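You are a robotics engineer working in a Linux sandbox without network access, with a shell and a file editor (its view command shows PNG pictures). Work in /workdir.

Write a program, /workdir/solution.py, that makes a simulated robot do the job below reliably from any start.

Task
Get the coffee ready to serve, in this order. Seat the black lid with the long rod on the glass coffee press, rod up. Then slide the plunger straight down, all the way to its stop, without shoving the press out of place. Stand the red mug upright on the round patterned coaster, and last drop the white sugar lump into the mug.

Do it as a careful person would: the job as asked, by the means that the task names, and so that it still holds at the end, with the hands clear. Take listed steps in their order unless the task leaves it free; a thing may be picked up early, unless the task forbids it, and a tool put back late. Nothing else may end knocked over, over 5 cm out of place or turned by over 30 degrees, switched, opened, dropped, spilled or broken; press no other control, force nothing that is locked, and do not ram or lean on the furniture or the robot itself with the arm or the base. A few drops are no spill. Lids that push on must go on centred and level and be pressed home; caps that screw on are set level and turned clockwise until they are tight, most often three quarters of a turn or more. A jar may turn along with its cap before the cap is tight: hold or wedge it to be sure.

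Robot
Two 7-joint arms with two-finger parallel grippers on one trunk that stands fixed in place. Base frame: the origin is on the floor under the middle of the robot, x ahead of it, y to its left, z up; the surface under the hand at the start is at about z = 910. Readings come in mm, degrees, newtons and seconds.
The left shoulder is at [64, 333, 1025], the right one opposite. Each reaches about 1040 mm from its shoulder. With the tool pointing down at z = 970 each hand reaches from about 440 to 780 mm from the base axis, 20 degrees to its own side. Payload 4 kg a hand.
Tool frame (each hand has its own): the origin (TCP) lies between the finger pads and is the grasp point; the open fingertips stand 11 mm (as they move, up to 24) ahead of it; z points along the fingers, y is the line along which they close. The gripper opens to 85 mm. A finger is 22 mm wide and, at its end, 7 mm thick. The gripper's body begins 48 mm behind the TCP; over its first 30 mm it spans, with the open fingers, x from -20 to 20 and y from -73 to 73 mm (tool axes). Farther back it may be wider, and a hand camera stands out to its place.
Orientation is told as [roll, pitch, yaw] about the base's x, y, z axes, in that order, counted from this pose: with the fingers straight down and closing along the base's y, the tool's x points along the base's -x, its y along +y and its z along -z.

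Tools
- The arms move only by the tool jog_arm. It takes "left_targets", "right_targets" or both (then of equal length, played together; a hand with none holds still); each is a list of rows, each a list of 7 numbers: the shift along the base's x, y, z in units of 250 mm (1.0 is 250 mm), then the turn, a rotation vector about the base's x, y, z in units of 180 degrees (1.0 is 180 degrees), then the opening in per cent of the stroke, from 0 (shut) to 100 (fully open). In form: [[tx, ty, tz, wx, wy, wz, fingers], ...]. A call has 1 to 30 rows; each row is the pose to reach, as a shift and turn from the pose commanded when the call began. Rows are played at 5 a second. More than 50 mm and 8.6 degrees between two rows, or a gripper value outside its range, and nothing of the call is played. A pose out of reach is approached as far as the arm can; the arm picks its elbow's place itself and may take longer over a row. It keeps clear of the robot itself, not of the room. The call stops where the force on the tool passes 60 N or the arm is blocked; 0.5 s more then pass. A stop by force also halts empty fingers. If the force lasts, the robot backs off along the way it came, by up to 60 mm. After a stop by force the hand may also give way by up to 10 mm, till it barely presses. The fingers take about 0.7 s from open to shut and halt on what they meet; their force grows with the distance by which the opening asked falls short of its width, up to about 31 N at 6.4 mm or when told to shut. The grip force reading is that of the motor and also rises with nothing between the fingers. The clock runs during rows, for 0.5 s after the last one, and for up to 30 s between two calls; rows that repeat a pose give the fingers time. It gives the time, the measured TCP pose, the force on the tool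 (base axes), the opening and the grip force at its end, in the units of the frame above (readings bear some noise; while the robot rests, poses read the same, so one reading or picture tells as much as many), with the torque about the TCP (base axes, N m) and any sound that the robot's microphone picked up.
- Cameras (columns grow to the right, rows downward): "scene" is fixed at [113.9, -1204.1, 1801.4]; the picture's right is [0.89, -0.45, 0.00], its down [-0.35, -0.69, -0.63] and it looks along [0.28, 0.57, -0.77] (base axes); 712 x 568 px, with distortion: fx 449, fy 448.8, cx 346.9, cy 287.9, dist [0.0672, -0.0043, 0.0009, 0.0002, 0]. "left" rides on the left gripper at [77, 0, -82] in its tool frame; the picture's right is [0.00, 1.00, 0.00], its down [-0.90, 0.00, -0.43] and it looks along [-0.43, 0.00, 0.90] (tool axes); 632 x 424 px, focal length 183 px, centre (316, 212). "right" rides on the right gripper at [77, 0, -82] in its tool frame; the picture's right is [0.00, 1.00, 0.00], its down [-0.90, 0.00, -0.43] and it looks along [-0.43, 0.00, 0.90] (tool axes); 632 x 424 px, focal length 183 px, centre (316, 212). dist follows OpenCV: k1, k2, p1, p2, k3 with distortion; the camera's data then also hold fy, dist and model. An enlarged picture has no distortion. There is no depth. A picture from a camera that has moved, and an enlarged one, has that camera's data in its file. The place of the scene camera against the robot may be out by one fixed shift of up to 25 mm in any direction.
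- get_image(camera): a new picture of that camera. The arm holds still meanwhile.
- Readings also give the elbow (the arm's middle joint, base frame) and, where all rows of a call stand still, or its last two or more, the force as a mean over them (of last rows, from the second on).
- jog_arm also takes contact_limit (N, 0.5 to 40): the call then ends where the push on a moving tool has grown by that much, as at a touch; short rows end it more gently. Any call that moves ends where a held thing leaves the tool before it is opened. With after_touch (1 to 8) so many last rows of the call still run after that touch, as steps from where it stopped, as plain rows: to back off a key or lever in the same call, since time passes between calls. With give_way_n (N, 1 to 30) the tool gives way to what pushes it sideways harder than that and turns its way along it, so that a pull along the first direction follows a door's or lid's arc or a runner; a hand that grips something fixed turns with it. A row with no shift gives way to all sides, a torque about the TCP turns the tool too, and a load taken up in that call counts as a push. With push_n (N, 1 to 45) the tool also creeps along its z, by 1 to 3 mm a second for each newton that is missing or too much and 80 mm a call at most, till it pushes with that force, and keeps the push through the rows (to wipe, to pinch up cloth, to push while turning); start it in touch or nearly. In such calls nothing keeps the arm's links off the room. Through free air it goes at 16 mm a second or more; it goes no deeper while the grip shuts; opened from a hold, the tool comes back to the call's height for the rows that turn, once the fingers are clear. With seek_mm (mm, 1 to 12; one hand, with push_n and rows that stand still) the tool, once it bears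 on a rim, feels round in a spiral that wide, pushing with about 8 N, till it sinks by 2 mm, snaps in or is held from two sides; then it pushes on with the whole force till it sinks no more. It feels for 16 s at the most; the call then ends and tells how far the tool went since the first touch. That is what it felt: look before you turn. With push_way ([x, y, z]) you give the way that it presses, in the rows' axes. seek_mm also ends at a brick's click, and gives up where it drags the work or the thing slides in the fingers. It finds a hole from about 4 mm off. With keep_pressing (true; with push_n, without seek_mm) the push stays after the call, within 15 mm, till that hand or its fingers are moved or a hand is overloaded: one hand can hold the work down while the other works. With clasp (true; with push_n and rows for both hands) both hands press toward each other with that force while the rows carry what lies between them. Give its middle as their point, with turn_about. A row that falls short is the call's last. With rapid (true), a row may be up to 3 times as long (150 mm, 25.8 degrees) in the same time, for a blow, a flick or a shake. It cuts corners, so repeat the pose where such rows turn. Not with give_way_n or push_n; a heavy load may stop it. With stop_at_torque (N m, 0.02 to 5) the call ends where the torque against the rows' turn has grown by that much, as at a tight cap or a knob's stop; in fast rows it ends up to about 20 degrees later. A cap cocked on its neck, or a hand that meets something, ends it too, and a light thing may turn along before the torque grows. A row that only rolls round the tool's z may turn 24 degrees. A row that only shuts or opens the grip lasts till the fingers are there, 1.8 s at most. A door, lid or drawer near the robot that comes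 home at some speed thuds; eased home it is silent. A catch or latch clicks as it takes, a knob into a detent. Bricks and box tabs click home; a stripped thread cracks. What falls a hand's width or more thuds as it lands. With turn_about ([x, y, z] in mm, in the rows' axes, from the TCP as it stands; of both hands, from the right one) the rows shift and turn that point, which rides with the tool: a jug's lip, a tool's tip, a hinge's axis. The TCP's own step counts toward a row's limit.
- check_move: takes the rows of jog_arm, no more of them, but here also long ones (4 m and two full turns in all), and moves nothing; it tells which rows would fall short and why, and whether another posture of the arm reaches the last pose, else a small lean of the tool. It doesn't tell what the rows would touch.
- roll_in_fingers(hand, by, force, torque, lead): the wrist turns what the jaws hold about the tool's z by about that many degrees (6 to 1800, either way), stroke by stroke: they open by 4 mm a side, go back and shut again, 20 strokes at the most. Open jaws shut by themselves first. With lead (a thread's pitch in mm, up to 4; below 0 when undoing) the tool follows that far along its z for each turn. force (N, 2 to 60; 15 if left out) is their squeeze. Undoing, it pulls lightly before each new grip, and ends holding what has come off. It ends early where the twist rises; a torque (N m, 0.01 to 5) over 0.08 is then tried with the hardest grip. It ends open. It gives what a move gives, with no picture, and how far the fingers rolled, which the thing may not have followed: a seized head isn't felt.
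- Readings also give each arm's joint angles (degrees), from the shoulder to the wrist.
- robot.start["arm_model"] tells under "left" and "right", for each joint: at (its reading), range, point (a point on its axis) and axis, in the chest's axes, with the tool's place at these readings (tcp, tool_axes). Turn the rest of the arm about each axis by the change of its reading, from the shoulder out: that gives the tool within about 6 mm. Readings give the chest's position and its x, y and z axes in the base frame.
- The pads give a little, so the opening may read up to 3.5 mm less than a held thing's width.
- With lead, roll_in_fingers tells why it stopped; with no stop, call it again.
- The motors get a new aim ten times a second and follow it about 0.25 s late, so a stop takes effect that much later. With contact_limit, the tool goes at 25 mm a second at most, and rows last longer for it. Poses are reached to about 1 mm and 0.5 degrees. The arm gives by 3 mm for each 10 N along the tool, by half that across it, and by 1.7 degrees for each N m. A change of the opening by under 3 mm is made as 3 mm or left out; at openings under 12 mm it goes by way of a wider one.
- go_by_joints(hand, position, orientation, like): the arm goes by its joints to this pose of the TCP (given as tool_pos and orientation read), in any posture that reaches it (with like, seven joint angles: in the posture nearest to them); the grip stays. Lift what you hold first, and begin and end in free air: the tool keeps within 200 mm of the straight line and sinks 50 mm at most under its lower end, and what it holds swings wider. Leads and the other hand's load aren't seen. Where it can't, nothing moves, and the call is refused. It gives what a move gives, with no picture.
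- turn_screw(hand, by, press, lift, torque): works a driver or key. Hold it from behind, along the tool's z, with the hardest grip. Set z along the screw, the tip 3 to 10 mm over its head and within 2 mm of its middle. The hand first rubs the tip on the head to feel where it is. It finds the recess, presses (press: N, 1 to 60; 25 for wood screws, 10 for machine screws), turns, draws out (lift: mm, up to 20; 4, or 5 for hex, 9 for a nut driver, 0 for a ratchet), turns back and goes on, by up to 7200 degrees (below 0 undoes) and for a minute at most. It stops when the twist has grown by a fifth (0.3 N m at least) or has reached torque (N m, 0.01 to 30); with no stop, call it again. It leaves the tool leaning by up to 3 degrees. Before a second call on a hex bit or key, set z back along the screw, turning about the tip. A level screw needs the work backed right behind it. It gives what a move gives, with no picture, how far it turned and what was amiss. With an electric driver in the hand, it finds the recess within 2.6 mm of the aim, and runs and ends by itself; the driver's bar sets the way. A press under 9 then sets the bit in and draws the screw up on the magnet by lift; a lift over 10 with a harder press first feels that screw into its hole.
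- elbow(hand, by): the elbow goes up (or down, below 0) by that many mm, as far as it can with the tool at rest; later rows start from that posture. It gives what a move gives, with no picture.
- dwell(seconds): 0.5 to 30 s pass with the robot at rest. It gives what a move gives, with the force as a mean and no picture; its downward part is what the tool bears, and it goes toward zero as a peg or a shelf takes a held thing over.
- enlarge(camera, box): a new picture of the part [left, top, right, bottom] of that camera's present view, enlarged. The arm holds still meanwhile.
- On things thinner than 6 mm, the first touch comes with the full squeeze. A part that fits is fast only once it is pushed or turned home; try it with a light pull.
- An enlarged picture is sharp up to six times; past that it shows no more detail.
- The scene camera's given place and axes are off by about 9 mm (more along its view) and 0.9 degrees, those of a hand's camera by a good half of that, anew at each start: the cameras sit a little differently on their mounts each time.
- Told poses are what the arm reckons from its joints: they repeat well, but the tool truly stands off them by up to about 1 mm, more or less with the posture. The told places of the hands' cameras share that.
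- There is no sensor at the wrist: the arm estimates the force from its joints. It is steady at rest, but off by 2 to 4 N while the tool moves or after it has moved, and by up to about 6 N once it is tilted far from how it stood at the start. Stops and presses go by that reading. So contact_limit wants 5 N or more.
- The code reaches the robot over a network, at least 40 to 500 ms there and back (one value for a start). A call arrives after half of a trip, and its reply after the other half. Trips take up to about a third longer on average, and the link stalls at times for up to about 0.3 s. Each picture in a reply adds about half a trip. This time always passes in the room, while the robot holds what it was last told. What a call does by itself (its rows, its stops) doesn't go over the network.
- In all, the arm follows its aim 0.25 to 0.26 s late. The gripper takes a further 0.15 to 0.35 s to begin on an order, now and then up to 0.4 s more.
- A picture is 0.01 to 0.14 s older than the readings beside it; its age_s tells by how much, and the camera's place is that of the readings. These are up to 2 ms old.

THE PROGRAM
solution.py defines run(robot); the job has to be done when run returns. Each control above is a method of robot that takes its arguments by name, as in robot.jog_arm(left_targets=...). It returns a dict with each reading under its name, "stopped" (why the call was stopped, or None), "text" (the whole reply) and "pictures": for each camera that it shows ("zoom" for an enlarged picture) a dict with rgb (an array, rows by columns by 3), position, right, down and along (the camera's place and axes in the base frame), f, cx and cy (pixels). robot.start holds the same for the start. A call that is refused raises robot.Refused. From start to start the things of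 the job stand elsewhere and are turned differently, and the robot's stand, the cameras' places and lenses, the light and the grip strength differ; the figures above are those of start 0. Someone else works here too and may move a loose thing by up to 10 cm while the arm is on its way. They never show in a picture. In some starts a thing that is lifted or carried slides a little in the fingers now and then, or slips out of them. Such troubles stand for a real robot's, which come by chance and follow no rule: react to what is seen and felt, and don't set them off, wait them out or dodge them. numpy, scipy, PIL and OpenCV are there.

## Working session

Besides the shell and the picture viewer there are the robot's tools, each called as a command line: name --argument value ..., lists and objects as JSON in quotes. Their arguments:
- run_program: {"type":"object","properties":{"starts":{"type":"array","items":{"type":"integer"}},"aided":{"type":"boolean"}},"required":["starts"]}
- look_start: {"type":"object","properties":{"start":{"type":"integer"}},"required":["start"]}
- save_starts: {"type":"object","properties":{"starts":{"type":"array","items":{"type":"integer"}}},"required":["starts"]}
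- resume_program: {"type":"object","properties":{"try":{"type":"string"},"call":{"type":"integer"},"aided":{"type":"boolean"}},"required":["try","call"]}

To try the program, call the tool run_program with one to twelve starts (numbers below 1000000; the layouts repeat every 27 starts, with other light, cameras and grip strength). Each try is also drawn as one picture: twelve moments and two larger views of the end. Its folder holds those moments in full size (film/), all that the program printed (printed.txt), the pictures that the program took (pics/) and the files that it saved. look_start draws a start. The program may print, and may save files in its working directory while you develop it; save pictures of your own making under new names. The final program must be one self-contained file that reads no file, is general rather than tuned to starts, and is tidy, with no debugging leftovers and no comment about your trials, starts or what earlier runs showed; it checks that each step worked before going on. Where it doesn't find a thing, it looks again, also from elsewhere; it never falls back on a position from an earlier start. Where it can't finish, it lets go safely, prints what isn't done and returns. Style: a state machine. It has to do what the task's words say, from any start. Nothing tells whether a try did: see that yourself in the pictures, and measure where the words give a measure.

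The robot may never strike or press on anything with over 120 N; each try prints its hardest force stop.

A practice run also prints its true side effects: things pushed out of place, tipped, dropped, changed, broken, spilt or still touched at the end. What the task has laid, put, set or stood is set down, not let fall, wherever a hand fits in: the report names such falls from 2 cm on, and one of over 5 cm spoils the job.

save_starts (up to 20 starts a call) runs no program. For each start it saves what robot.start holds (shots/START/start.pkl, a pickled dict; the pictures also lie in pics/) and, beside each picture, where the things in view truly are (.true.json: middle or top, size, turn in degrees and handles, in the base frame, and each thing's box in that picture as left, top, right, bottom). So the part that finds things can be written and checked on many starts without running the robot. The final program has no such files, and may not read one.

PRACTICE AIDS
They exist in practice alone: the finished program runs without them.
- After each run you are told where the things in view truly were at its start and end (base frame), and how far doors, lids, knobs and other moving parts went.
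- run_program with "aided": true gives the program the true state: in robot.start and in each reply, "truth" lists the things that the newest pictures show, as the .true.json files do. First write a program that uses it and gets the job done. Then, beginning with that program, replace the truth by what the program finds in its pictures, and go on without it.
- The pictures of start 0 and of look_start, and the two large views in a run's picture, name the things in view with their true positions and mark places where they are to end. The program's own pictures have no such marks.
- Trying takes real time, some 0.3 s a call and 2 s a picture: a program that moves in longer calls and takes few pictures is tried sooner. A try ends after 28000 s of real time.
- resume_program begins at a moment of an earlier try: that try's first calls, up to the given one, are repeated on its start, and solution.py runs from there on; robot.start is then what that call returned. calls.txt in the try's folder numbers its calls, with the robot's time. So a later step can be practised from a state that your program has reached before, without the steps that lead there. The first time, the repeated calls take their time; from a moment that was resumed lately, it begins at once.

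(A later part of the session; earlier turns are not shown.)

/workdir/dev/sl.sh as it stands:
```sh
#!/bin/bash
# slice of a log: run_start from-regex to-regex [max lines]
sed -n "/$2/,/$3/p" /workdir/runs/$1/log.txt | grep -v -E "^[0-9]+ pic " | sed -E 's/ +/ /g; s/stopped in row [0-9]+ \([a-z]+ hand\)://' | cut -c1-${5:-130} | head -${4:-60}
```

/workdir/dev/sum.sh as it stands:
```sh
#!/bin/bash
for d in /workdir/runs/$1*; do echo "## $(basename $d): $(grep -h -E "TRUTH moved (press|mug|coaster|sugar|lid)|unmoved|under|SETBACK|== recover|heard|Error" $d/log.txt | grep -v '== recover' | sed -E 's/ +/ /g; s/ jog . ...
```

```bash
cd /workdir
dev/sl.sh 019_start4 "== pick_sugar" "== check" 120 170 | grep -v -E "== recover" | head -75
```

```text
198 == pick_sugar
198 route [ 847.3 418.5 1028.4 6.4 34.9] [ 537.1 452.8 1033.6 62.1 25. ]
201 jog [ 743.7 430.2 1030.2] F [-2. 1. 1.] w 85.1 q [ 2 34 10 71 7 46 -24] 
203 jog [ 640.2 441.6 1032.1] F [-0. 1. 1.] w 85.1 q [ 12 25 20 85 12 49 -45] 
204 go_ [ 640.6 441.5 1031.8] F [-1. 1. -0.] w 85.1 q [ 4 25 9 85 19 50 -50] 
206 jog [ 536.9 452.4 1033.9] F [-1. -2. 0.] w 85.1 q [ 9 17 14 94 20 58 -68] 
206 measure sugar True [553.6 484. 910. ] err [-0.4 0. ]
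210 jog [ 536.9 452.4 1033.7] F [-1. -2. 0.] w 42.1 q [ 9 17 14 94 20 58 -68] 
210 route [ 536.9 452.4 1033.7 62.2 24.6] [ 549. 477.1 1007.3 56. 40. ]
212 jog [ 548.8 477.6 1006.9] F [-2. -0. 0.] w 42.1 q [ 19 17 21 109 45 39 -88] 
212 measure sugar True [600.1 589. 910. ] err [ 46.1 105. ]
212 SETBACK there is no safe pose to pick up the sugar
215 jog [ 549. 477.4 1007.2] F [-2. -0. 0.] w 85.1 q [ 19 17 21 109 45 39 -88] 
218 jog [ 549.2 477.8 1107.2] F [-3. -0. -1.] w 85.1 q [ 18 10 18 97 37 54 -74] 
218 == pick_sugar
218 route [ 549.2 477.8 1107.2 56.1 40.1] [ 591.3 476.1 1041.3 85.5 15. ]
220 jog [ 570.8 476.9 1074. ] F [-1. -0. 0.] w 85.1 q [ 11 22 19 81 20 67 -71] 
222 jog [ 591.5 476.6 1041.5] F [ 0. -1. 0.] w 85.1 q [ 3 31 18 68 5 77 -74] 
224 go_ [ 591.6 476.5 1041.7] F [ 0. -2. -1.] w 85.1 q [ -3 31 8 67 11 79 -78] 
224 measure sugar True [554.1 484.5 910. ] err [0.1 0.5]
228 jog [ 591.5 476.3 1041.6] F [ 0. -2. -1.] w 42.3 q [ -3 31 8 67 11 79 -78] 
228 route [ 591.5 476.3 1041.6 85.6 14.9] [ 550.2 478.7 1008.1 56. 30. ]
230 jog [ 550. 478.6 1008.1] F [-2. 0. -0.] w 42.3 q [ 2 18 7 101 30 46 -70] 
230 measure sugar True [588.2 586.6 910. ] err [ 34.2 102.6]
230 SETBACK there is no safe pose to pick up the sugar
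234 jog [ 549.9 478.7 1008. ] F [-2. -0. -0.] w 85.1 q [ 2 17 7 101 30 46 -70] 
237 jog [ 549.8 478.7 1108.1] F [-1. 0. -0.] w 85.1 q [ 1 13 6 88 25 62 -60] 
237 == pick_sugar
237 route [ 549.8 478.7 1108.1 55.7 30.1] [ 581.2 491.5 1033.6 85.8 25. ]
239 jog [ 580.9 490.9 1033. ] F [-1. -0. -0.] w 85.1 q [ 2 30 9 75 22 72 -86] 
239 measure sugar True [553.7 484.6 910. ] err [-0.3 0.6]
243 jog [ 580.8 491. 1033.3] F [-1. -0. -0.] w 42.3 q [ 2 30 9 75 22 72 -86] 
243 route [ 580.8 491. 1033.3 85.9 25.3] [ 549.7 478.8 1008.1 56. 30. ]
246 jog [ 549.3 478.5 1008.4] F [-0. -1. 0.] w 42.3 q [ 0 18 4 101 30 47 -70] 
246 measure sugar True [587.2 584.1 910. ] err [ 33.2 100.1]
246 SETBACK there is no safe pose to pick up the sugar
249 jog [ 549.4 478.6 1008.4] F [-1. -1. 0.] w 85.1 q [ 0 18 4 101 30 47 -70] 
252 jog [ 549.3 479.1 1107.9] F [-1. -0. 0.] w 85.1 q [ -1 13 4 87 25 63 -60] 
252 == pick_sugar
252 route [ 549.3 479.1 1107.9 55.9 29.6] [ 580.8 501.1 1041.3 85.6 15. ]
255 jog [ 581.3 501.7 1041.4] F [-2. 0. 0.] w 85.1 q [ -6 30 8 69 11 77 -76] 
255 measure sugar True [557.7 482.1 910. ] err [ 3.7 -1.9]
259 jog [ 581.2 501.5 1041.6] F [-2. 0. 0.] w 42.1 q [ -6 30 8 69 11 77 -76] 
259 route [ 581.2 501.5 1041.6 86.1 15. ] [ 553.7 476.3 1008.1 56. 30. ]
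261 jog [ 553.8 475.9 1007.7] F [-1. -0. 1.] w 42.1 q [ 2 18 6 100 30 46 -70] 
261 measure sugar True [583.4 589.1 910. ] err [ 29.4 105.1]
261 SETBACK there is no safe pose to pick up the sugar
265 jog [ 553.9 476. 1007.7] F [-2. -0. 1.] w 85.1 q [ 2 18 6 100 30 46 -70] 
268 jog [ 553.4 476.1 1108.2] F [-2. -0. -1.] w 85.1 q [ 1 13 5 87 25 62 -60] 
268 == pick_sugar
268 route [ 553.4 476.1 1108.2 55.6 30. ] [ 576. 476.1 1041.3 86.3 15. ]
271 jog [ 576.1 476.2 1040.7] F [-1. -0. -0.] w 85.1 q [ -3 30 8 70 12 78 -79] 
271 measure sugar True [546.2 520.8 910. ] err [-7.8 36.8]
275 jog [ 576.1 476.1 1041. ] F [-1. -0. -0.] w 42.1 q [ -3 29 8 70 12 78 -79] 
275 route [ 576.1 476.1 1041. 86.6 15.3] [ 543.6 511.4 1005.7 74. 50. ]
278 jog [ 543.4 511.3 1006.1] F [-2. -0. -0.] w 42.1 q [ 20 26 20 105 54 52 -112] 
278 measure sugar True [603.7 578.8 910. ] err [49.7 94.8]
281 jog [ 543.4 511.3 1006.1] F [-2. -0. -0.] w 42.1 q [ 20 26 20 105 54 52 -112] 
281 route [ 543.4 511.3 1006.1 74. 49.9] [ 604.7 572. 1008.2 98. 25. ]
283 jog [ 604.8 572.1 1008.5] F [ 1. -0. -1.] w 42.1 q [ -5 39 13 63 17 76 -87] 
283 measure sugar False [603.7 578.8 910. ] err None
288 jog [ 604.8 572. 1008.6] F [ 1. -1. -1.] w 85.1 q [ -5 39 13 63 17 76 -87] 
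288 route [ 604.8 572. 1008.6 97.9 24.9] [ 598.6 525.7 1041.3 84.5 15. ]
290 jog [ 598.6 525.7 1041.9] F [-1. 0. -0.] w 85.1 q [ -9 33 6 64 11 78 -72] 
290 measure sugar True [553.7 484.8 910. ] err [-0.3 0.8]
294 jog [ 598.7 525.7 1041.5] F [-1. 0. -0.] w 42.1 q [ -9 33 6 64 11 78 -72] 
294 route [ 598.7 525.7 1041.5 84.5 15.1] [ 550.9 480.6 1007.8 56. 15. ]
296 jog [ 551.3 480.9 1007.9] F [ 1. -1. -1.] w 42.1 q [-12 22 -1 88 13 60 -51] 
298 go_ [ 551. 480.6 1008.1] F [-0. -1. -0.] w 42.1 q [ -5 22 9 88 8 59 -47] 
298 measure sugar True [553.7 484.7 910. ] err [-0.3 0.7]
301 jog [551.3 480.8 982.6] F [-1. -0. -0.] w 42.1 q [ -5 24 9 91 8 55 -48] 
304 jog [550.7 480.6 937.9] F [-0. 0. 1.] w 42.1 q [ -5 26 9 96 8 48 -48] 8 
306 jog [550.7 480.6 938.1] F [-1. 1. 1.] w 16.1 q [ -5 26 9 96 8 48 -48] 
308 jog [550.7 480.3 959.7] F [-2. 1. -0.] w 16.1 q [ -5 25 9 94 8 51 -48] 
308 == drop_sugar
```

View /workdir/runs/019_start4/film.png

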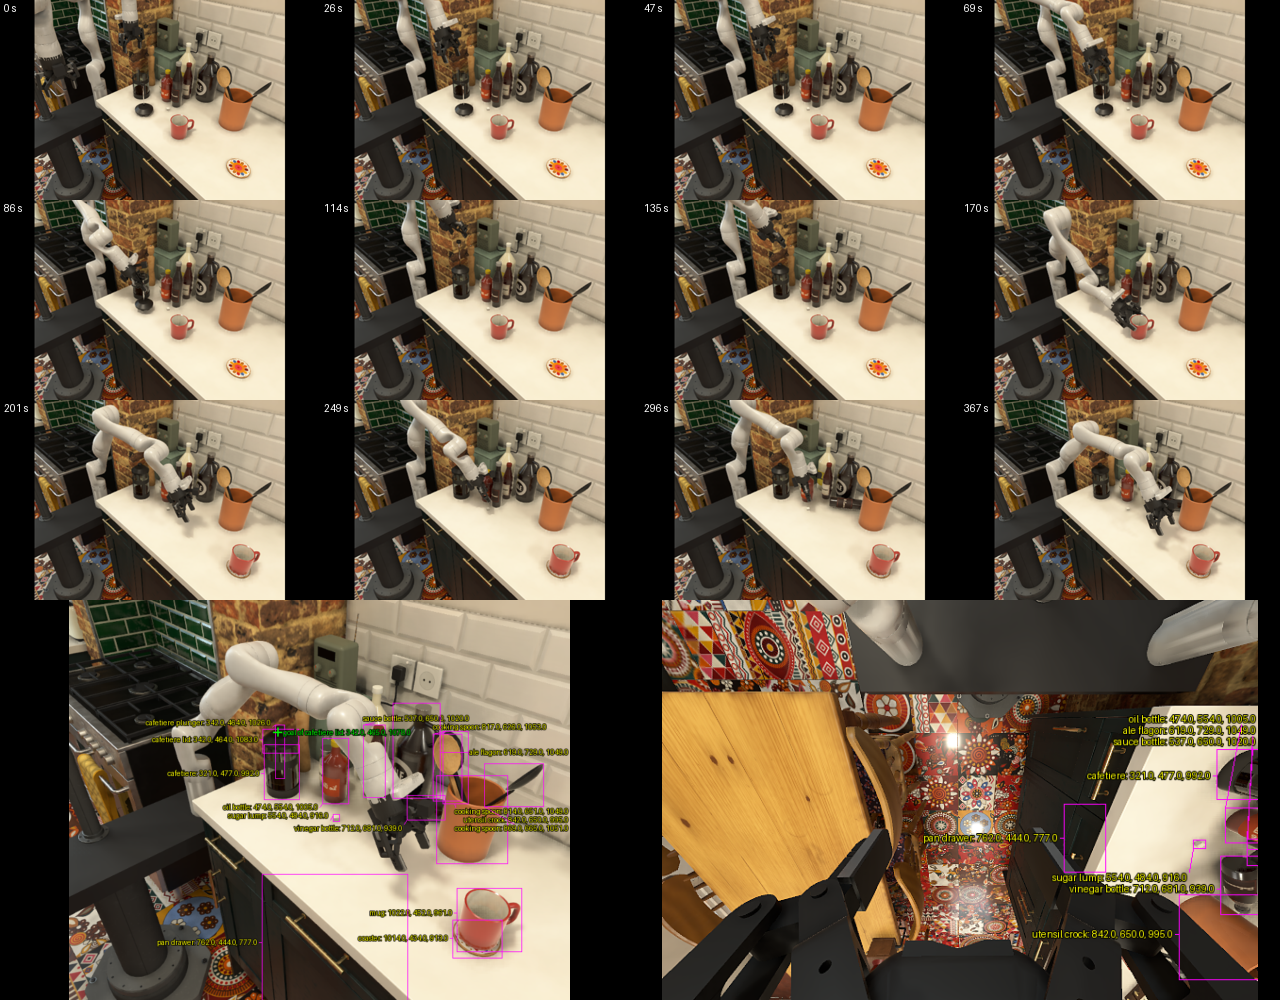

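```bash
cd /workdir && wc -l src/*.py && cat src/p5*.py
```

```text
   87 src/p1.py
  176 src/p2.py
  172 src/p3.py
  276 src/p4.py
  676 src/p5.py
 1387 total

# ------------------------------------------------------------------ the job

SEATED = COUNTER + PRESS_HEIGHT - LID_SKIRT      # height of the lid's base on the press
CARRY = 22.0                                     # how far a load is lifted for carrying
MUG_GRIP = 76.0                                  # height of the grip above the mug's base
SCORES = {"lid": (lid_score, 0.3), "press": (press_score, 0.3), "mug": (mug_score, 0.45),
          "coaster": (coaster_score, 0.45), "sugar": (sugar_score, 0.2)}
TOPS = {"lid": 110.0, "press": 150.0, "mug": 90.0, "coaster": 50.0, "sugar": 30.0}

# What is held: the pose it was taken in, and its middle and its bulk in the tool frame.
Load = namedtuple("Load", "name home width middle balls")


class State(Enum):
    """The states in their order; the value names what the state brings about."""

    GET_READY = "look over the counter"
    PICK_LID = "pick up the lid"
    SEAT_LID = "seat the lid on the press"
    PLUNGE = "slide the plunger down"
    PICK_MUG = "pick up the mug"
    PLACE_MUG = "stand the mug on the coaster"
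    PICK_SUGAR = "pick up the sugar"
    DROP_SUGAR = "drop the sugar into the mug"
    CHECK = "see the sugar in the mug on the coaster"
    DONE = "done"


# Where to go on after a setback, if not in the same state.
FALL_BACK = {State.SEAT_LID: State.PICK_LID, State.PLACE_MUG: State.PICK_MUG,
             State.DROP_SUGAR: State.CHECK}
MOST_VISITS = 7


def fingertip(heading, tilt, opening):
    """From the TCP to the lowest edge of the fingertips."""
    return tool_axes(heading, tilt) @ [-11, 0, 24 - 13 * (opening / STROKE) ** 2.5]


def rod_grip(tilt):
    """Height of the grip above the lid's base: on the rod, with the knob just over the fingers."""
    return KNOB_MIDDLE - 32 / np.sin(np.radians(tilt))


class Job:
    """The states of the job; each does one step, checks it and returns the next state."""

    def __init__(self, robot):
        self.robot = robot
        self.mount = Mount()
        self.arm = self.room = self.planner = None
        self.views = []           # recent wide pictures from the hand
        self.leads = {}           # likely places of each thing, from the last survey
        self.places = {}          # measured places
        self.brim = None          # middle of the lid's brim as it stands
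        self.handle = 0.0         # bearing of the mug's handle
        self.mug_base = COUNTER   # height on which the mug stands
        self.sugar_faces = 0.0    # bearing of the lump's faces
        self.press_view = None    # the open press from above
        self.knob_top = None      # set once the lid is on the press
        self.load = None
        self.target = None        # the pose in which the load is to be let go
        self.surveys = 0

    # ---- looking

    def view_of(self, picture):
        return View(picture, self.mount, (self.arm.place, self.arm.axes), self.arm.opening)

    def look(self, picture=None):
        picture = picture or self.robot.get_image(camera=self.arm.side)["pictures"][self.arm.side]
        if len(self.views) < 6:
            self.mount.calibrate(picture)
        view = self.view_of(picture)
        if not self.load and self.mount.quality > 0.5:
            self.room.carve(view)
        self.views.append(view)
        return view

    def zoom(self, view, point, radius):
        """An enlarged picture of what lies within `radius` mm of a point in a wide view."""
        size = np.array(view.light.shape[::-1])
        half = view.f * radius / np.linalg.norm(point - view.pose()[0])
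        half = np.clip(half, size[1] / 12, size[1] / 2) * size / size[1]
        middle = np.clip(view.project(point), half, size - half)
        box = np.r_[middle - half, middle + half].round().astype(int).tolist()
        return self.view_of(self.robot.enlarge(camera=self.arm.side, box=box)["pictures"]["zoom"])

    def look_down(self, place, height, aside=0):
        """Bring the camera over a place, or `aside` short of it, as nearly as is safe, and look."""
        if self.arm.asked < STROKE:
            self.arm.grip(STROKE)
        options = []
        for back, swing, tilt, rise in product((0, 30, 60, 100, 150, 210, 280), range(-60, 61, 15),
                                               range(15, 66, 10), (0, 60, 120)):
            heading = self.arm.outward(place) + swing
            slant = np.degrees(np.arctan2(back, height + rise - COUNTER))
            if back >= aside and -22 < slant - (tilt - 25) < 25:
                camera = at_height(place, height + rise) - back * unit(heading)
                pose = pose_of(camera - tool_axes(heading, tilt) @ Mount.ORIGIN, heading, tilt)
                options.append((back / 2 + rise / 4 + abs(swing) / 5 + abs(tilt - 30) / 4, [pose]))
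        self.travel(self.choose(options, "look from")[0])
        return self.look()

    def measure(self, name, view, guess):
        """Find a thing exactly in a view from above, up to 130 mm from the guess."""
        score, least = (band_score, 0.4) if name == "press" else SCORES[name]
        grid = Grid(guess, 240, 2)
        scores = score([view], grid) * (grid.distance(guess) < 130)
        for place in peaks(scores, grid, least) + [guess] * (name in self.places):
            place = getattr(self, "measure_" + name)(view, place)
            if place is not None:
                self.places[name] = at_height(place, COUNTER)
                self.leads.pop(name, None)
                self.room.clear(place, {"lid": 66, "sugar": 25}.get(name, 58))
                return True
        return False

    def lid_brim(self, view, guess):
        """The middle of the lid's brim in space, from its place and size in an enlarged view."""
        close = self.zoom(view, guess, 80)
        fits = [fit_circle(close, close.light, guess + UP * dz, LID_RADIUS, 8, 0.12, True)
                for dz in (-15, 0, 15)]
        best = max(fits, key=lambda fit: fit.support)
        return best.centre if best.support > 0.5 else None

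    def measure_lid(self, view, place):
        brim = self.lid_brim(view, at_height(place, COUNTER + LID_BRIM + 5))
        if brim is None or not -6 < brim[2] - COUNTER - LID_BRIM < 45:
            return None
        self.brim = brim
        return brim

    def measure_press(self, view, place):
        band = at_height(place, COUNTER + BAND_TOP)
        close = self.zoom(view, band, 70)
        fit = fit_circle(close, np.log(close.light + 0.15), band, BAND_RADIUS, 5, 0.25)
        if fit.support < 0.65:
            return None
        self.press_view = view
        return fit.centre

    @staticmethod
    def mug_rim(view, guess):
        """The middle of the mug's rim in space."""
        fit = fit_circle(view, view.red, guess, MUG_BORE, 8, any_height=True)
        return fit.centre if fit.support > 0.7 else None

    def measure_mug(self, view, place):
        rim = self.mug_rim(view, at_height(place, COUNTER + MUG_HEIGHT + COASTER_HEIGHT / 2))
        if rim is None or not -5 < rim[2] - COUNTER - MUG_HEIGHT < COASTER_HEIGHT + 5:
            return None
        views = [v for v in self.views[-2:] if v is view or self.shows_mug(v, rim)]
        handle, clarity = handle_bearing(views, rim - MUG_HEIGHT * UP)
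        if clarity > 0.15:
            self.handle = handle
        elif "mug" not in self.places or apart(self.places["mug"], rim) > 10:
            return None
        self.mug_base = rim[2] - MUG_HEIGHT
        self.room.clear(rim + 62 * unit(self.handle), 30)
        return rim

    def shows_mug(self, view, rim):
        seen = self.mug_rim(view, rim)
        return seen is not None and apart(seen, rim) < 4

    def measure_coaster(self, view, place):
        grid = Grid(place, 50, 0.5)
        pink = view.plan(view.red - view.yellow, grid, COUNTER + COASTER_HEIGHT)
        pink = np.nan_to_num(pink)
        for _ in range(6):
            heart = pink * (grid.distance(place) < 16)
            weight = (heart - 0.5 * heart.max()).clip(0) + 1e-9
            place = np.tensordot(weight, grid.xy) / weight.sum()
        grid = Grid(place, 100, 2)
        score = np.nan_to_num(coaster_score([view], grid))[grid.distance(place) < 4]
        return place if score.max() > 0.3 else None

    def coaster_under_mug(self):
        """The middle of the covered coaster, from the near half of its brown edge."""
        mug = self.places["mug"]
        close = self.zoom(self.look_down(mug, COUNTER + 230, aside=140), mug, 70)
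        pixels = np.moveaxis(np.indices(close.light.shape)[::-1], 0, -1)
        near = (close.on_plane(pixels, COUNTER) - mug) @ (close.pose()[0] - mug) > 0
        fit = fit_circle(close, np.where(near, -close.yellow, np.nan), mug, COASTER_RADIUS, 10)
        print('under', round(fit.support, 2), round(apart(fit.centre, mug), 1))
        return fit.centre if fit.support > 0.5 else None

    def measure_sugar(self, view, place):
        top = at_height(place, COUNTER + SUGAR_HEIGHT)
        square = fit_square(self.zoom(view, top, 45), place, top[2], 12)
        self.sugar_faces = square.bearing
        return square.centre if square.contrast > 0.08 else None

    def survey(self):
        """Look along the counter from several places and note where each thing may be."""
        first = len(self.views) if self.surveys else 0
        spots = self.room.spots(self.surveys)
        self.surveys += 1
        if apart(spots[-1], self.arm.place) < apart(spots[0], self.arm.place):
            spots = spots[::-1]
        for spot in spots:
            self.look_down(spot, COUNTER + 400)
            self.room.find_edge()
        grid = Grid(spots.mean(0), 690, 3)
        self.leads = {}
        for name, (score, least) in SCORES.items():
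            scores = score(self.views[first:], grid) * self.room.work_area(grid)
            self.leads[name] = peaks(scores, grid, least)

    def locate(self, name):
        """Go and look at a thing from above; search the counter anew if it is not there."""
        for round_ in range(4):
            if round_:
                self.survey()
            others = [place for other, place in self.places.items()
                      if other != name and {name, other} != {"mug", "coaster"}]
            guesses = [self.places[name]] if name in self.places else []
            guesses += [lead for lead in self.leads.get(name, [])
                        if all(apart(lead, place) > 45 for place in others)]
            for guess in guesses:
                if self.measure(name, self.look_down(guess, COUNTER + TOPS[name] + 200), guess):
                    return self.places[name]
            self.places.pop(name, None)
        raise Missing(f"the {name} is not to be seen")

    def still_there(self, name, pose):
        """Measure a thing anew from a pose over it; tells whether it has kept its place."""
        before = self.places[name]
        self.travel(pose)
        if self.measure(name, self.look(), before):
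            return apart(self.places[name], before) < 8
        self.locate(name)
        return False

    # ---- moving

    def posts(self, *left_out):
        """The things of the job as upright cylinders for the arm to keep away from."""
        shapes = {"lid": [(52, 42), (14, KNOB_TOP)], "mug": [(42, MUG_HEIGHT + COASTER_HEIGHT)],
                  "press": [(50, PRESS_HEIGHT)]}
        if self.knob_top:
            shapes["press"] = [(52, PRESS_HEIGHT + 20), (14, self.knob_top - COUNTER)]
            del shapes["lid"]
        posts = []
        for name, parts in shapes.items():
            known = [self.places[name]] if name in self.places else self.leads.get(name, [])[:1]
            if known and name not in left_out and not (self.load and self.load.name == name):
                posts += [Post(known[0], radius, COUNTER + top) for radius, top in parts]
                if name == "mug" and name in self.places:
                    posts.append(Post(known[0] + 60 * unit(self.handle), 20, COUNTER + 85))
        return posts

    def balls(self, opening=None):
        balls = hand_balls(self.arm.opening if opening is None else opening)
        return np.concatenate([balls, self.load.balls]) if self.load else balls

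    def choose(self, options, purpose, *left_out, opening=None):
        _, poses = self.planner.choose(options, self.posts(*left_out), self.balls(opening))
        if poses is None:
            raise Setback(f"there is no safe pose to {purpose}")
        return poses

    def travel(self, goal, *left_out):
        """Go through free air, in short pieces so that the arm keeps its planned posture."""
        route = self.planner.route(self.arm.pose, goal, self.posts(*left_out), self.balls())
        for start, end in zip(route, route[1:]):
            pieces = int(np.ceil(np.linalg.norm((end - start) * [1, 1, 1, 5, 5]) / 200 - 0.03))
            for pose in np.linspace(start, end, pieces + 1)[1:]:
                self.arm.move(pose, step=22.0 if self.load else 36.0)
                self.feel_load()
                self.arm.arrange(pose)
        self.arm.settle(goal)
        self.feel_load()

    def beside(self, goal, distance):
        """A pose at carrying height and one straight above it, `distance` from a high goal."""
        swing, low = goal[3] - self.arm.outward(goal), self.load.home[2] + CARRY
        options = []
        for place in goal[:3] + distance * unit(np.arange(0.0, 360.0, 15.0)):
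            pose = pose_of(place, self.arm.outward(place) + swing, goal[4])
            options.append((apart(place, self.load.home) / 4, [raised(pose, low - pose[2]), pose]))
        return self.choose(options, f"lift the {self.load.name}")

    def carry_up(self, goal, distance):
        """Keep the load low for most of the way to a high goal, so that it cannot fall far."""
        for pose in (*self.beside(goal, distance), goal):
            self.travel(pose)

    def feel_load(self):
        if self.load and self.arm.opening < 0.6 * self.load.width:
            raise Setback(f"the {self.load.name} has slipped out of the fingers")

    def reach_around(self, name, pose):
        """Lower the open fingers around a thing."""
        self.arm.settle(raised(pose, min(self.arm.place[2] - pose[2], 45)))
        if self.arm.lower(pose, 8) and self.arm.place[2] > pose[2] + 3:
            raise Setback(f"the fingers met something on their way down to the {name}")

    def take(self, name, width, middle, balls=()):
        """Shut the fingers on a thing and lift it to carrying height."""
        pose = self.arm.pose
        if not 0.8 * width < self.arm.grip(0) < width + 4:
            raise Setback(f"the fingers shut to {self.arm.opening:.0f} mm, not on the {name}")
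        balls = np.array(balls, float).reshape(-1, 4)
        balls[:, :3] = (balls[:, :3] - self.arm.place) @ self.arm.axes
        self.load = Load(name, pose, width, (middle - self.arm.place) @ self.arm.axes, balls)
< truncated lines 316-387 >
...ge()
        self.survey()
        return State.PICK_LID

    def plan_carry(self, name, ways):
        """Choose a grip and a release from ways of (cost, grips, releases), one for each tilt."""
        plans, posts, balls = [], self.posts(name), hand_balls(STROKE)
        for cost, grips, releases in ways:
            first, grip = self.planner.choose(grips, posts, balls)
            second, release = self.planner.choose(releases, posts, balls)
            plans.append((cost + first + second, grip, release))
        cost, grip, release = min(plans, key=lambda plan: plan[0])
        if not np.isfinite(cost):
            raise Setback(f"there is no safe way to carry the {name}")
        return grip[0], release[0]

    def headings(self, place, z, tilt, rises, keep=lambda heading: True):
        """Options for the TCP over a place, turned either way from straight outward."""
        outward = self.arm.outward(place)
        return [(abs(swing) / 6, [pose_of(at_height(place, z + rise), outward + swing, tilt)
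                                  for rise in rises])
                for swing in range(-80, 81, 5) if keep(outward + swing)]

    def pick_lid(self):
        """Measure the press from the very pose that will seat the lid, then grip the rod."""
        self.knob_top = None
        for name in ("lid", "press"):
            self.locate(name)
        for _ in range(4):
            lid, press = self.places["lid"], self.places["press"]
            grip, self.target = self.plan_carry("lid", [
                (abs(tilt - 35), self.headings(lid, COUNTER + rod_grip(tilt), tilt, (0, 100)),
                 self.headings(press, SEATED + rod_grip(tilt), tilt, (0, 80)))
                for tilt in range(30, 61, 5)])
            if (self.still_there("press", self.target)
                    and self.still_there("lid", raised(grip, 100))):
                break
        else:
            raise Setback("the lid and the press do not stay in their places")
        lid = self.places["lid"]
        grip[:2] = lid[:2]
        self.arm.settle(raised(grip, 90))
        self.reach_around("lid", grip)
        if self.measure_lid(self.look(), lid) is None or apart(self.brim, lid) > 3:
            raise Setback("the lid is not between the fingers")
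        disc = [[*(lid + 28 * unit(a) + 25 * UP), 25] for a in range(0, 360, 60)]
        self.take("lid", ROD_WIDTH, self.brim, disc)
        return State.SEAT_LID

    def press_unmoved(self, view, brim):
        """The lid hides the glass, but the dark handle beside it must be where it was."""
        press, z, camera = self.places["press"], COUNTER + BAND_TOP, view.pose()[0]
        grid = Grid(press, 104, 1)
        before, now = (v.plan(darkness(v), grid, z) for v in (self.press_view, view))
        shade = LID_RADIUS * (camera[2] - z) / (camera[2] - brim[2]) + 5
        ring = np.isfinite(before + now) & (grid.distance(press) < 104)
        ring &= grid.distance(view.on_plane(view.project(brim), z)) > shade
        before, now = (np.uint8(ring & (plan > 0.6)) for plan in (before, now))
        near_before, near_now = (cv2.dilate(m, np.ones((9, 9))) for m in (before, now))
        changed = (before > near_now).sum() + (now > near_before).sum()
        print('unmoved', changed, before.sum(), now.sum())
        return changed < 60 + 0.25 * (before.sum() + now.sum())

    def hanging_brim(self, view):
        """Measure the lid in the fingers. It may have moved up its rod, but not to a side."""
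        expected = self.load_middle()
        brim = self.lid_brim(view, expected)
        if brim is None or apart(brim, expected) > 5 or abs(brim[2] - expected[2]) > 12:
            raise Setback("the lid has shifted in the fingers")
        return brim

    def enters(self, brim, opening):
        """Dip the hanging lid a little into an opening; False if it catches on the rim."""
        rod = brim - self.arm.place
        on_rim = opening - rod * (1 + LID_BRIM / np.linalg.norm(rod))
        for height in (10, 3):
            self.arm.jog(on_rim + height * UP, self.arm.axes, step=5.0, rests=3)
        self.arm.lower(on_rim - 5 * UP, 12)
        brim = self.hanging_brim(self.look())
        self.load = self.load._replace(middle=(brim - self.arm.place) @ self.arm.axes)
        return brim[2] < opening[2] + LID_BRIM - 2.5

    def seat_lid(self):
        """The lid has about a millimetre of play in the glass; it is never dragged on the rim."""
        rim = at_height(self.places["press"], COUNTER + PRESS_HEIGHT)
        hover = raised(self.target, 35)
        self.carry_up(hover, 125)
        for nudge in (0, 0, *unit(np.array([0, 180, 90, 270]))):
            view = self.look()
            brim = self.hanging_brim(view)
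            if not self.press_unmoved(view, brim):
                raise Setback("the press no longer stands where it was measured")
            if self.enters(brim, rim + nudge):
                rest = self.load_middle()[2] - SEATED - LID_BRIM
                self.arm.lower(self.arm.aim - (rest + 2) * UP, 10)
                self.knob_top = SEATED + KNOB_TOP
                self.let_go(self.knob_top + 35 - self.arm.place[2])
                del self.places["lid"]
                return State.PLUNGE
            self.arm.move(hover, step=8.0, rests=2)
            self.feel_load()
        raise Setback("the lid does not go into the glass")

    def seated_brim(self):
        """Look from where the hand is, and make sure that the lid sits down on the press."""
        seat = at_height(self.places["press"], SEATED + LID_BRIM)
        view = self.look()
        grid = Grid(seat, 130, 2)
        cover = grid.ring_mean(view.plan(darkness(view), grid, seat[2]), 0, 48)
        for guess in [seat] + peaks(cover, grid, 0.9):
            brim = self.lid_brim(view, at_height(guess, seat[2]))
            if brim is not None and abs(brim[2] - seat[2]) < 4:
                self.places["press"] = at_height(brim, COUNTER)
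                return brim
        raise Setback("the lid is not seen sitting on the press")

    def plunge(self):
        """Push the knob straight down with the shut fingertips until it stops."""
        options, knob = [], at_height(self.places["press"], SEATED + KNOB_TOP - PLUNGER_TRAVEL)
        for swing, tilt in product(range(-80, 81, 5), range(25, 61, 5)):
            heading = self.arm.outward(knob) + swing
            stop = pose_of(knob - fingertip(heading, tilt, 0), heading, tilt)
            options.append((abs(swing) / 6 + abs(tilt - 35),
                            [stop, raised(stop, PLUNGER_TRAVEL + 14)]))
        stop, top = self.choose(options, "push the plunger", "press")
        self.travel(top)
        stop[:2] += (self.seated_brim() - knob)[:2]
        self.arm.move(raised(stop, PLUNGER_TRAVEL + 14))
        self.arm.grip(0)
        self.arm.lower(raised(stop, 15), 35)
        sliding = self.arm.force[2]
        for _ in range(3):
            felt = self.arm.lower(raised(stop, -10), 15) or self.arm.force[2] > sliding + 8
            if felt and self.arm.place[2] < stop[2] + 4:
                break
        else:
            raise Setback("the plunger's stop was not felt where it should be")
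        self.knob_top = SEATED + KNOB_TOP - PLUNGER_TRAVEL
        self.arm.move(raised(stop, 90), step=15.0)
        self.arm.grip(STROKE)
        self.seated_brim()
        return State.PICK_MUG

    def pick_mug(self):
        if "coaster" not in self.places:
            self.locate("coaster")
        self.locate("mug")
        for _ in range(4):
            mug, handle, coaster = self.places["mug"], self.handle, self.places["coaster"]

            def clear_of_handle(tilt):
                behind = 135 + 0.4 * (tilt - 20) if tilt <= 60 else 181
                return lambda heading: not 50 < abs(wrap(handle - heading)) < behind

            grip, _ = self.plan_carry("mug", [
                (abs(tilt - 35) / 2,
                 self.headings(mug, self.mug_base + MUG_GRIP, tilt, (0, 70), clear_of_handle(tilt)),
                 self.headings(coaster, COUNTER + COASTER_HEIGHT + MUG_GRIP, tilt, (0, 50)))
                for tilt in range(20, 77, 4)])
            if self.still_there("mug", raised(grip, 70)) and abs(wrap(self.handle - handle)) < 10:
                break
        else:
            raise Setback("the mug does not stay in its place")
        mug = at_height(self.places["mug"], self.mug_base)
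        grip[:3] = mug + MUG_GRIP * UP
        self.reach_around("mug", grip)
        body = [[*(mug + 45 * UP), 48], [*(mug + 58 * unit(self.handle) + 48 * UP), 28]]
        self.take("mug", 2 * MUG_RADIUS, mug + MUG_HEIGHT * UP, body)
        return State.PLACE_MUG

    def sight_coaster(self):
        """With the mug in the hand, stop short of the coaster and measure it past the rim."""
        tilt, low = self.load.home[4], COUNTER + MUG_GRIP + CARRY
        ahead, _, above = tool_axes(0.0, tilt) @ Mount.ORIGIN
        hidden = ahead + (MUG_RADIUS - ahead) * (above + 94) / (above - MUG_HEIGHT + MUG_GRIP)
        for extra in (60, 130, 200):
            coaster, options = self.places["coaster"], []
            for swing, side in product(range(-80, 81, 10), range(-45, 46, 15)):
                heading = self.arm.outward(coaster) + swing
                place = at_height(coaster, low) - (hidden + extra) * unit(heading + side)
                options.append((abs(swing) / 6 + abs(side) / 4 + apart(place, self.arm.place) / 10,
                                [pose_of(place, heading, tilt)]))
            self.travel(self.choose(options, "see the coaster from")[0])
            if self.measure("coaster", self.look(), coaster):
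                return self.places["coaster"]
        del self.places["coaster"]
        raise Setback("the coaster is no longer in sight")

    def hanging_base(self):
        """The middle of the held mug's base, from its rim and its floor: it may hang askew."""
        view = self.look()
        rim = self.mug_rim(view, self.load_middle())
        if rim is None:
            raise Setback("the mug has shifted in the fingers")
        floor = fit_circle(view, np.log(view.light + 0.05), rim - MUG_DEPTH * UP,
                           MUG_FLOOR_RADIUS, 15, any_height=True)
        axis = rim - floor.centre if floor.support > 0.7 else UP
        return rim - MUG_HEIGHT * axis / np.linalg.norm(axis)

    def place_mug(self):
        coaster = self.sight_coaster()
        pose = self.choose(self.headings(coaster, COUNTER + COASTER_HEIGHT + MUG_GRIP,
                                         self.load.home[4], (0, 50)), "set the mug down")[0]
        self.travel(raised(pose, CARRY - COASTER_HEIGHT))
        pose[:3] = coaster + COASTER_HEIGHT * UP + self.arm.place - self.hanging_base()
        self.arm.settle(raised(pose, 12))
        self.set_down(pose)
        self.places["mug"] = coaster
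        self.handle += pose[3] - self.load.home[3]
        self.let_go(55)
        return State.PICK_SUGAR if self.mug_is_on_coaster(self.look()) else State.PICK_MUG

    def mug_is_on_coaster(self, view):
        if not self.measure("mug", view, self.places["mug"]):
            self.locate("mug")
        if self.mug_base < COUNTER + COASTER_HEIGHT / 2:
            return False
        coaster = self.coaster_under_mug()
        return coaster is not None and apart(coaster, self.places["mug"]) < 10

    def pick_sugar(self):
        self.locate("sugar")
        for _ in range(4):
            sugar, options = self.places["sugar"], []
            outward = self.arm.outward(sugar)
            for quarter, skew, tilt in product(range(4), range(-15, 16, 5), range(5, 61, 5)):
                swing = wrap(self.sugar_faces + 90 * quarter + skew - outward)
                if abs(swing) <= 100:
                    pose = self.pinch(sugar, outward + swing, tilt)
                    options.append((abs(swing) / 8 + abs(skew) + abs(tilt - 15) / 2,
                                    [pose, raised(pose, 70)]))
            grip = self.choose(options, "pick up the sugar", opening=42)[0]
            self.arm.grip(42)
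            if self.still_there("sugar", raised(grip, 70)):
                break
        else:
            raise Setback("the sugar does not stay in its place")
        self.reach_around("sugar", self.pinch(self.places["sugar"], *grip[3:]))
        self.take("sugar", SUGAR_WIDTH, self.places["sugar"])
        return State.DROP_SUGAR

    @staticmethod
    def pinch(sugar, heading, tilt):
        """The pose in which the pads, just clear of the counter, cover most of the lump."""
        slope = np.tan(np.radians(tilt))
        ahead = (min(22 * np.cos(np.radians(tilt)), 8 / slope) - 8 * slope) / 2
        edge = sugar - ahead * unit(heading) + 2 * UP
        return pose_of(edge - fingertip(heading, tilt, SUGAR_WIDTH), heading, tilt)

    def drop_sugar(self):
        """Let go of the lump with the fingertips a little way down in the mug."""
        for _ in range(3):
            mug, options = at_height(self.places["mug"], self.mug_base + MUG_HEIGHT), []
            for swing, tilt in product(range(-60, 61, 10), range(10, 71, 5)):
                heading = self.arm.outward(mug) + swing
                depth = 28 * np.cos(np.radians(tilt))
                edge = mug - depth * UP + (tilt / 4 - 10) * unit(heading)
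                pose = pose_of(edge - fingertip(heading, tilt, SUGAR_WIDTH), heading, tilt)
                options.append((abs(swing) / 6 + tilt / 2, [pose, raised(pose, depth + 35)]))
            inside, over = self.choose(options, "reach into the mug", "mug")
            if self.arm.place[2] < mug[2]:
                self.carry_up(over, 100)
            else:
                self.travel(over)
            if not self.measure("mug", self.look(), mug):
                raise Setback("the mug is not below the sugar")
            if apart(self.places["mug"], mug) < 5:
                break
        else:
            raise Setback("the mug does not stay in its place")
        self.arm.lower(inside, 7)
        self.feel_load()
        self.let_go(over[2] - inside[2], SUGAR_WIDTH + 10)
        return State.CHECK

    def check(self):
        view = self.look_down(self.locate("mug"), COUNTER + 290)
        if not self.mug_is_on_coaster(view):
            return State.PICK_MUG
        return State.DONE


def run(robot):
    job, state, visits = Job(robot), State.GET_READY, Counter()
    while state is not State.DONE and visits[state] < MOST_VISITS:
        visits[state] += 1
        try:
            state = getattr(job, state.name.lower())()
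        except (Setback, robot.Refused) as setback:
            print(f"Could not {state.value}: {setback}")
            job.recover()
            state = FALL_BACK.get(state, state)
            if isinstance(setback, Missing):
                break
    steps = list(State)
    left = [step.value for step in steps[steps.index(state):-1]]
    print("Not done: " + "; ".join(left) if left else "The coffee is ready.")
```

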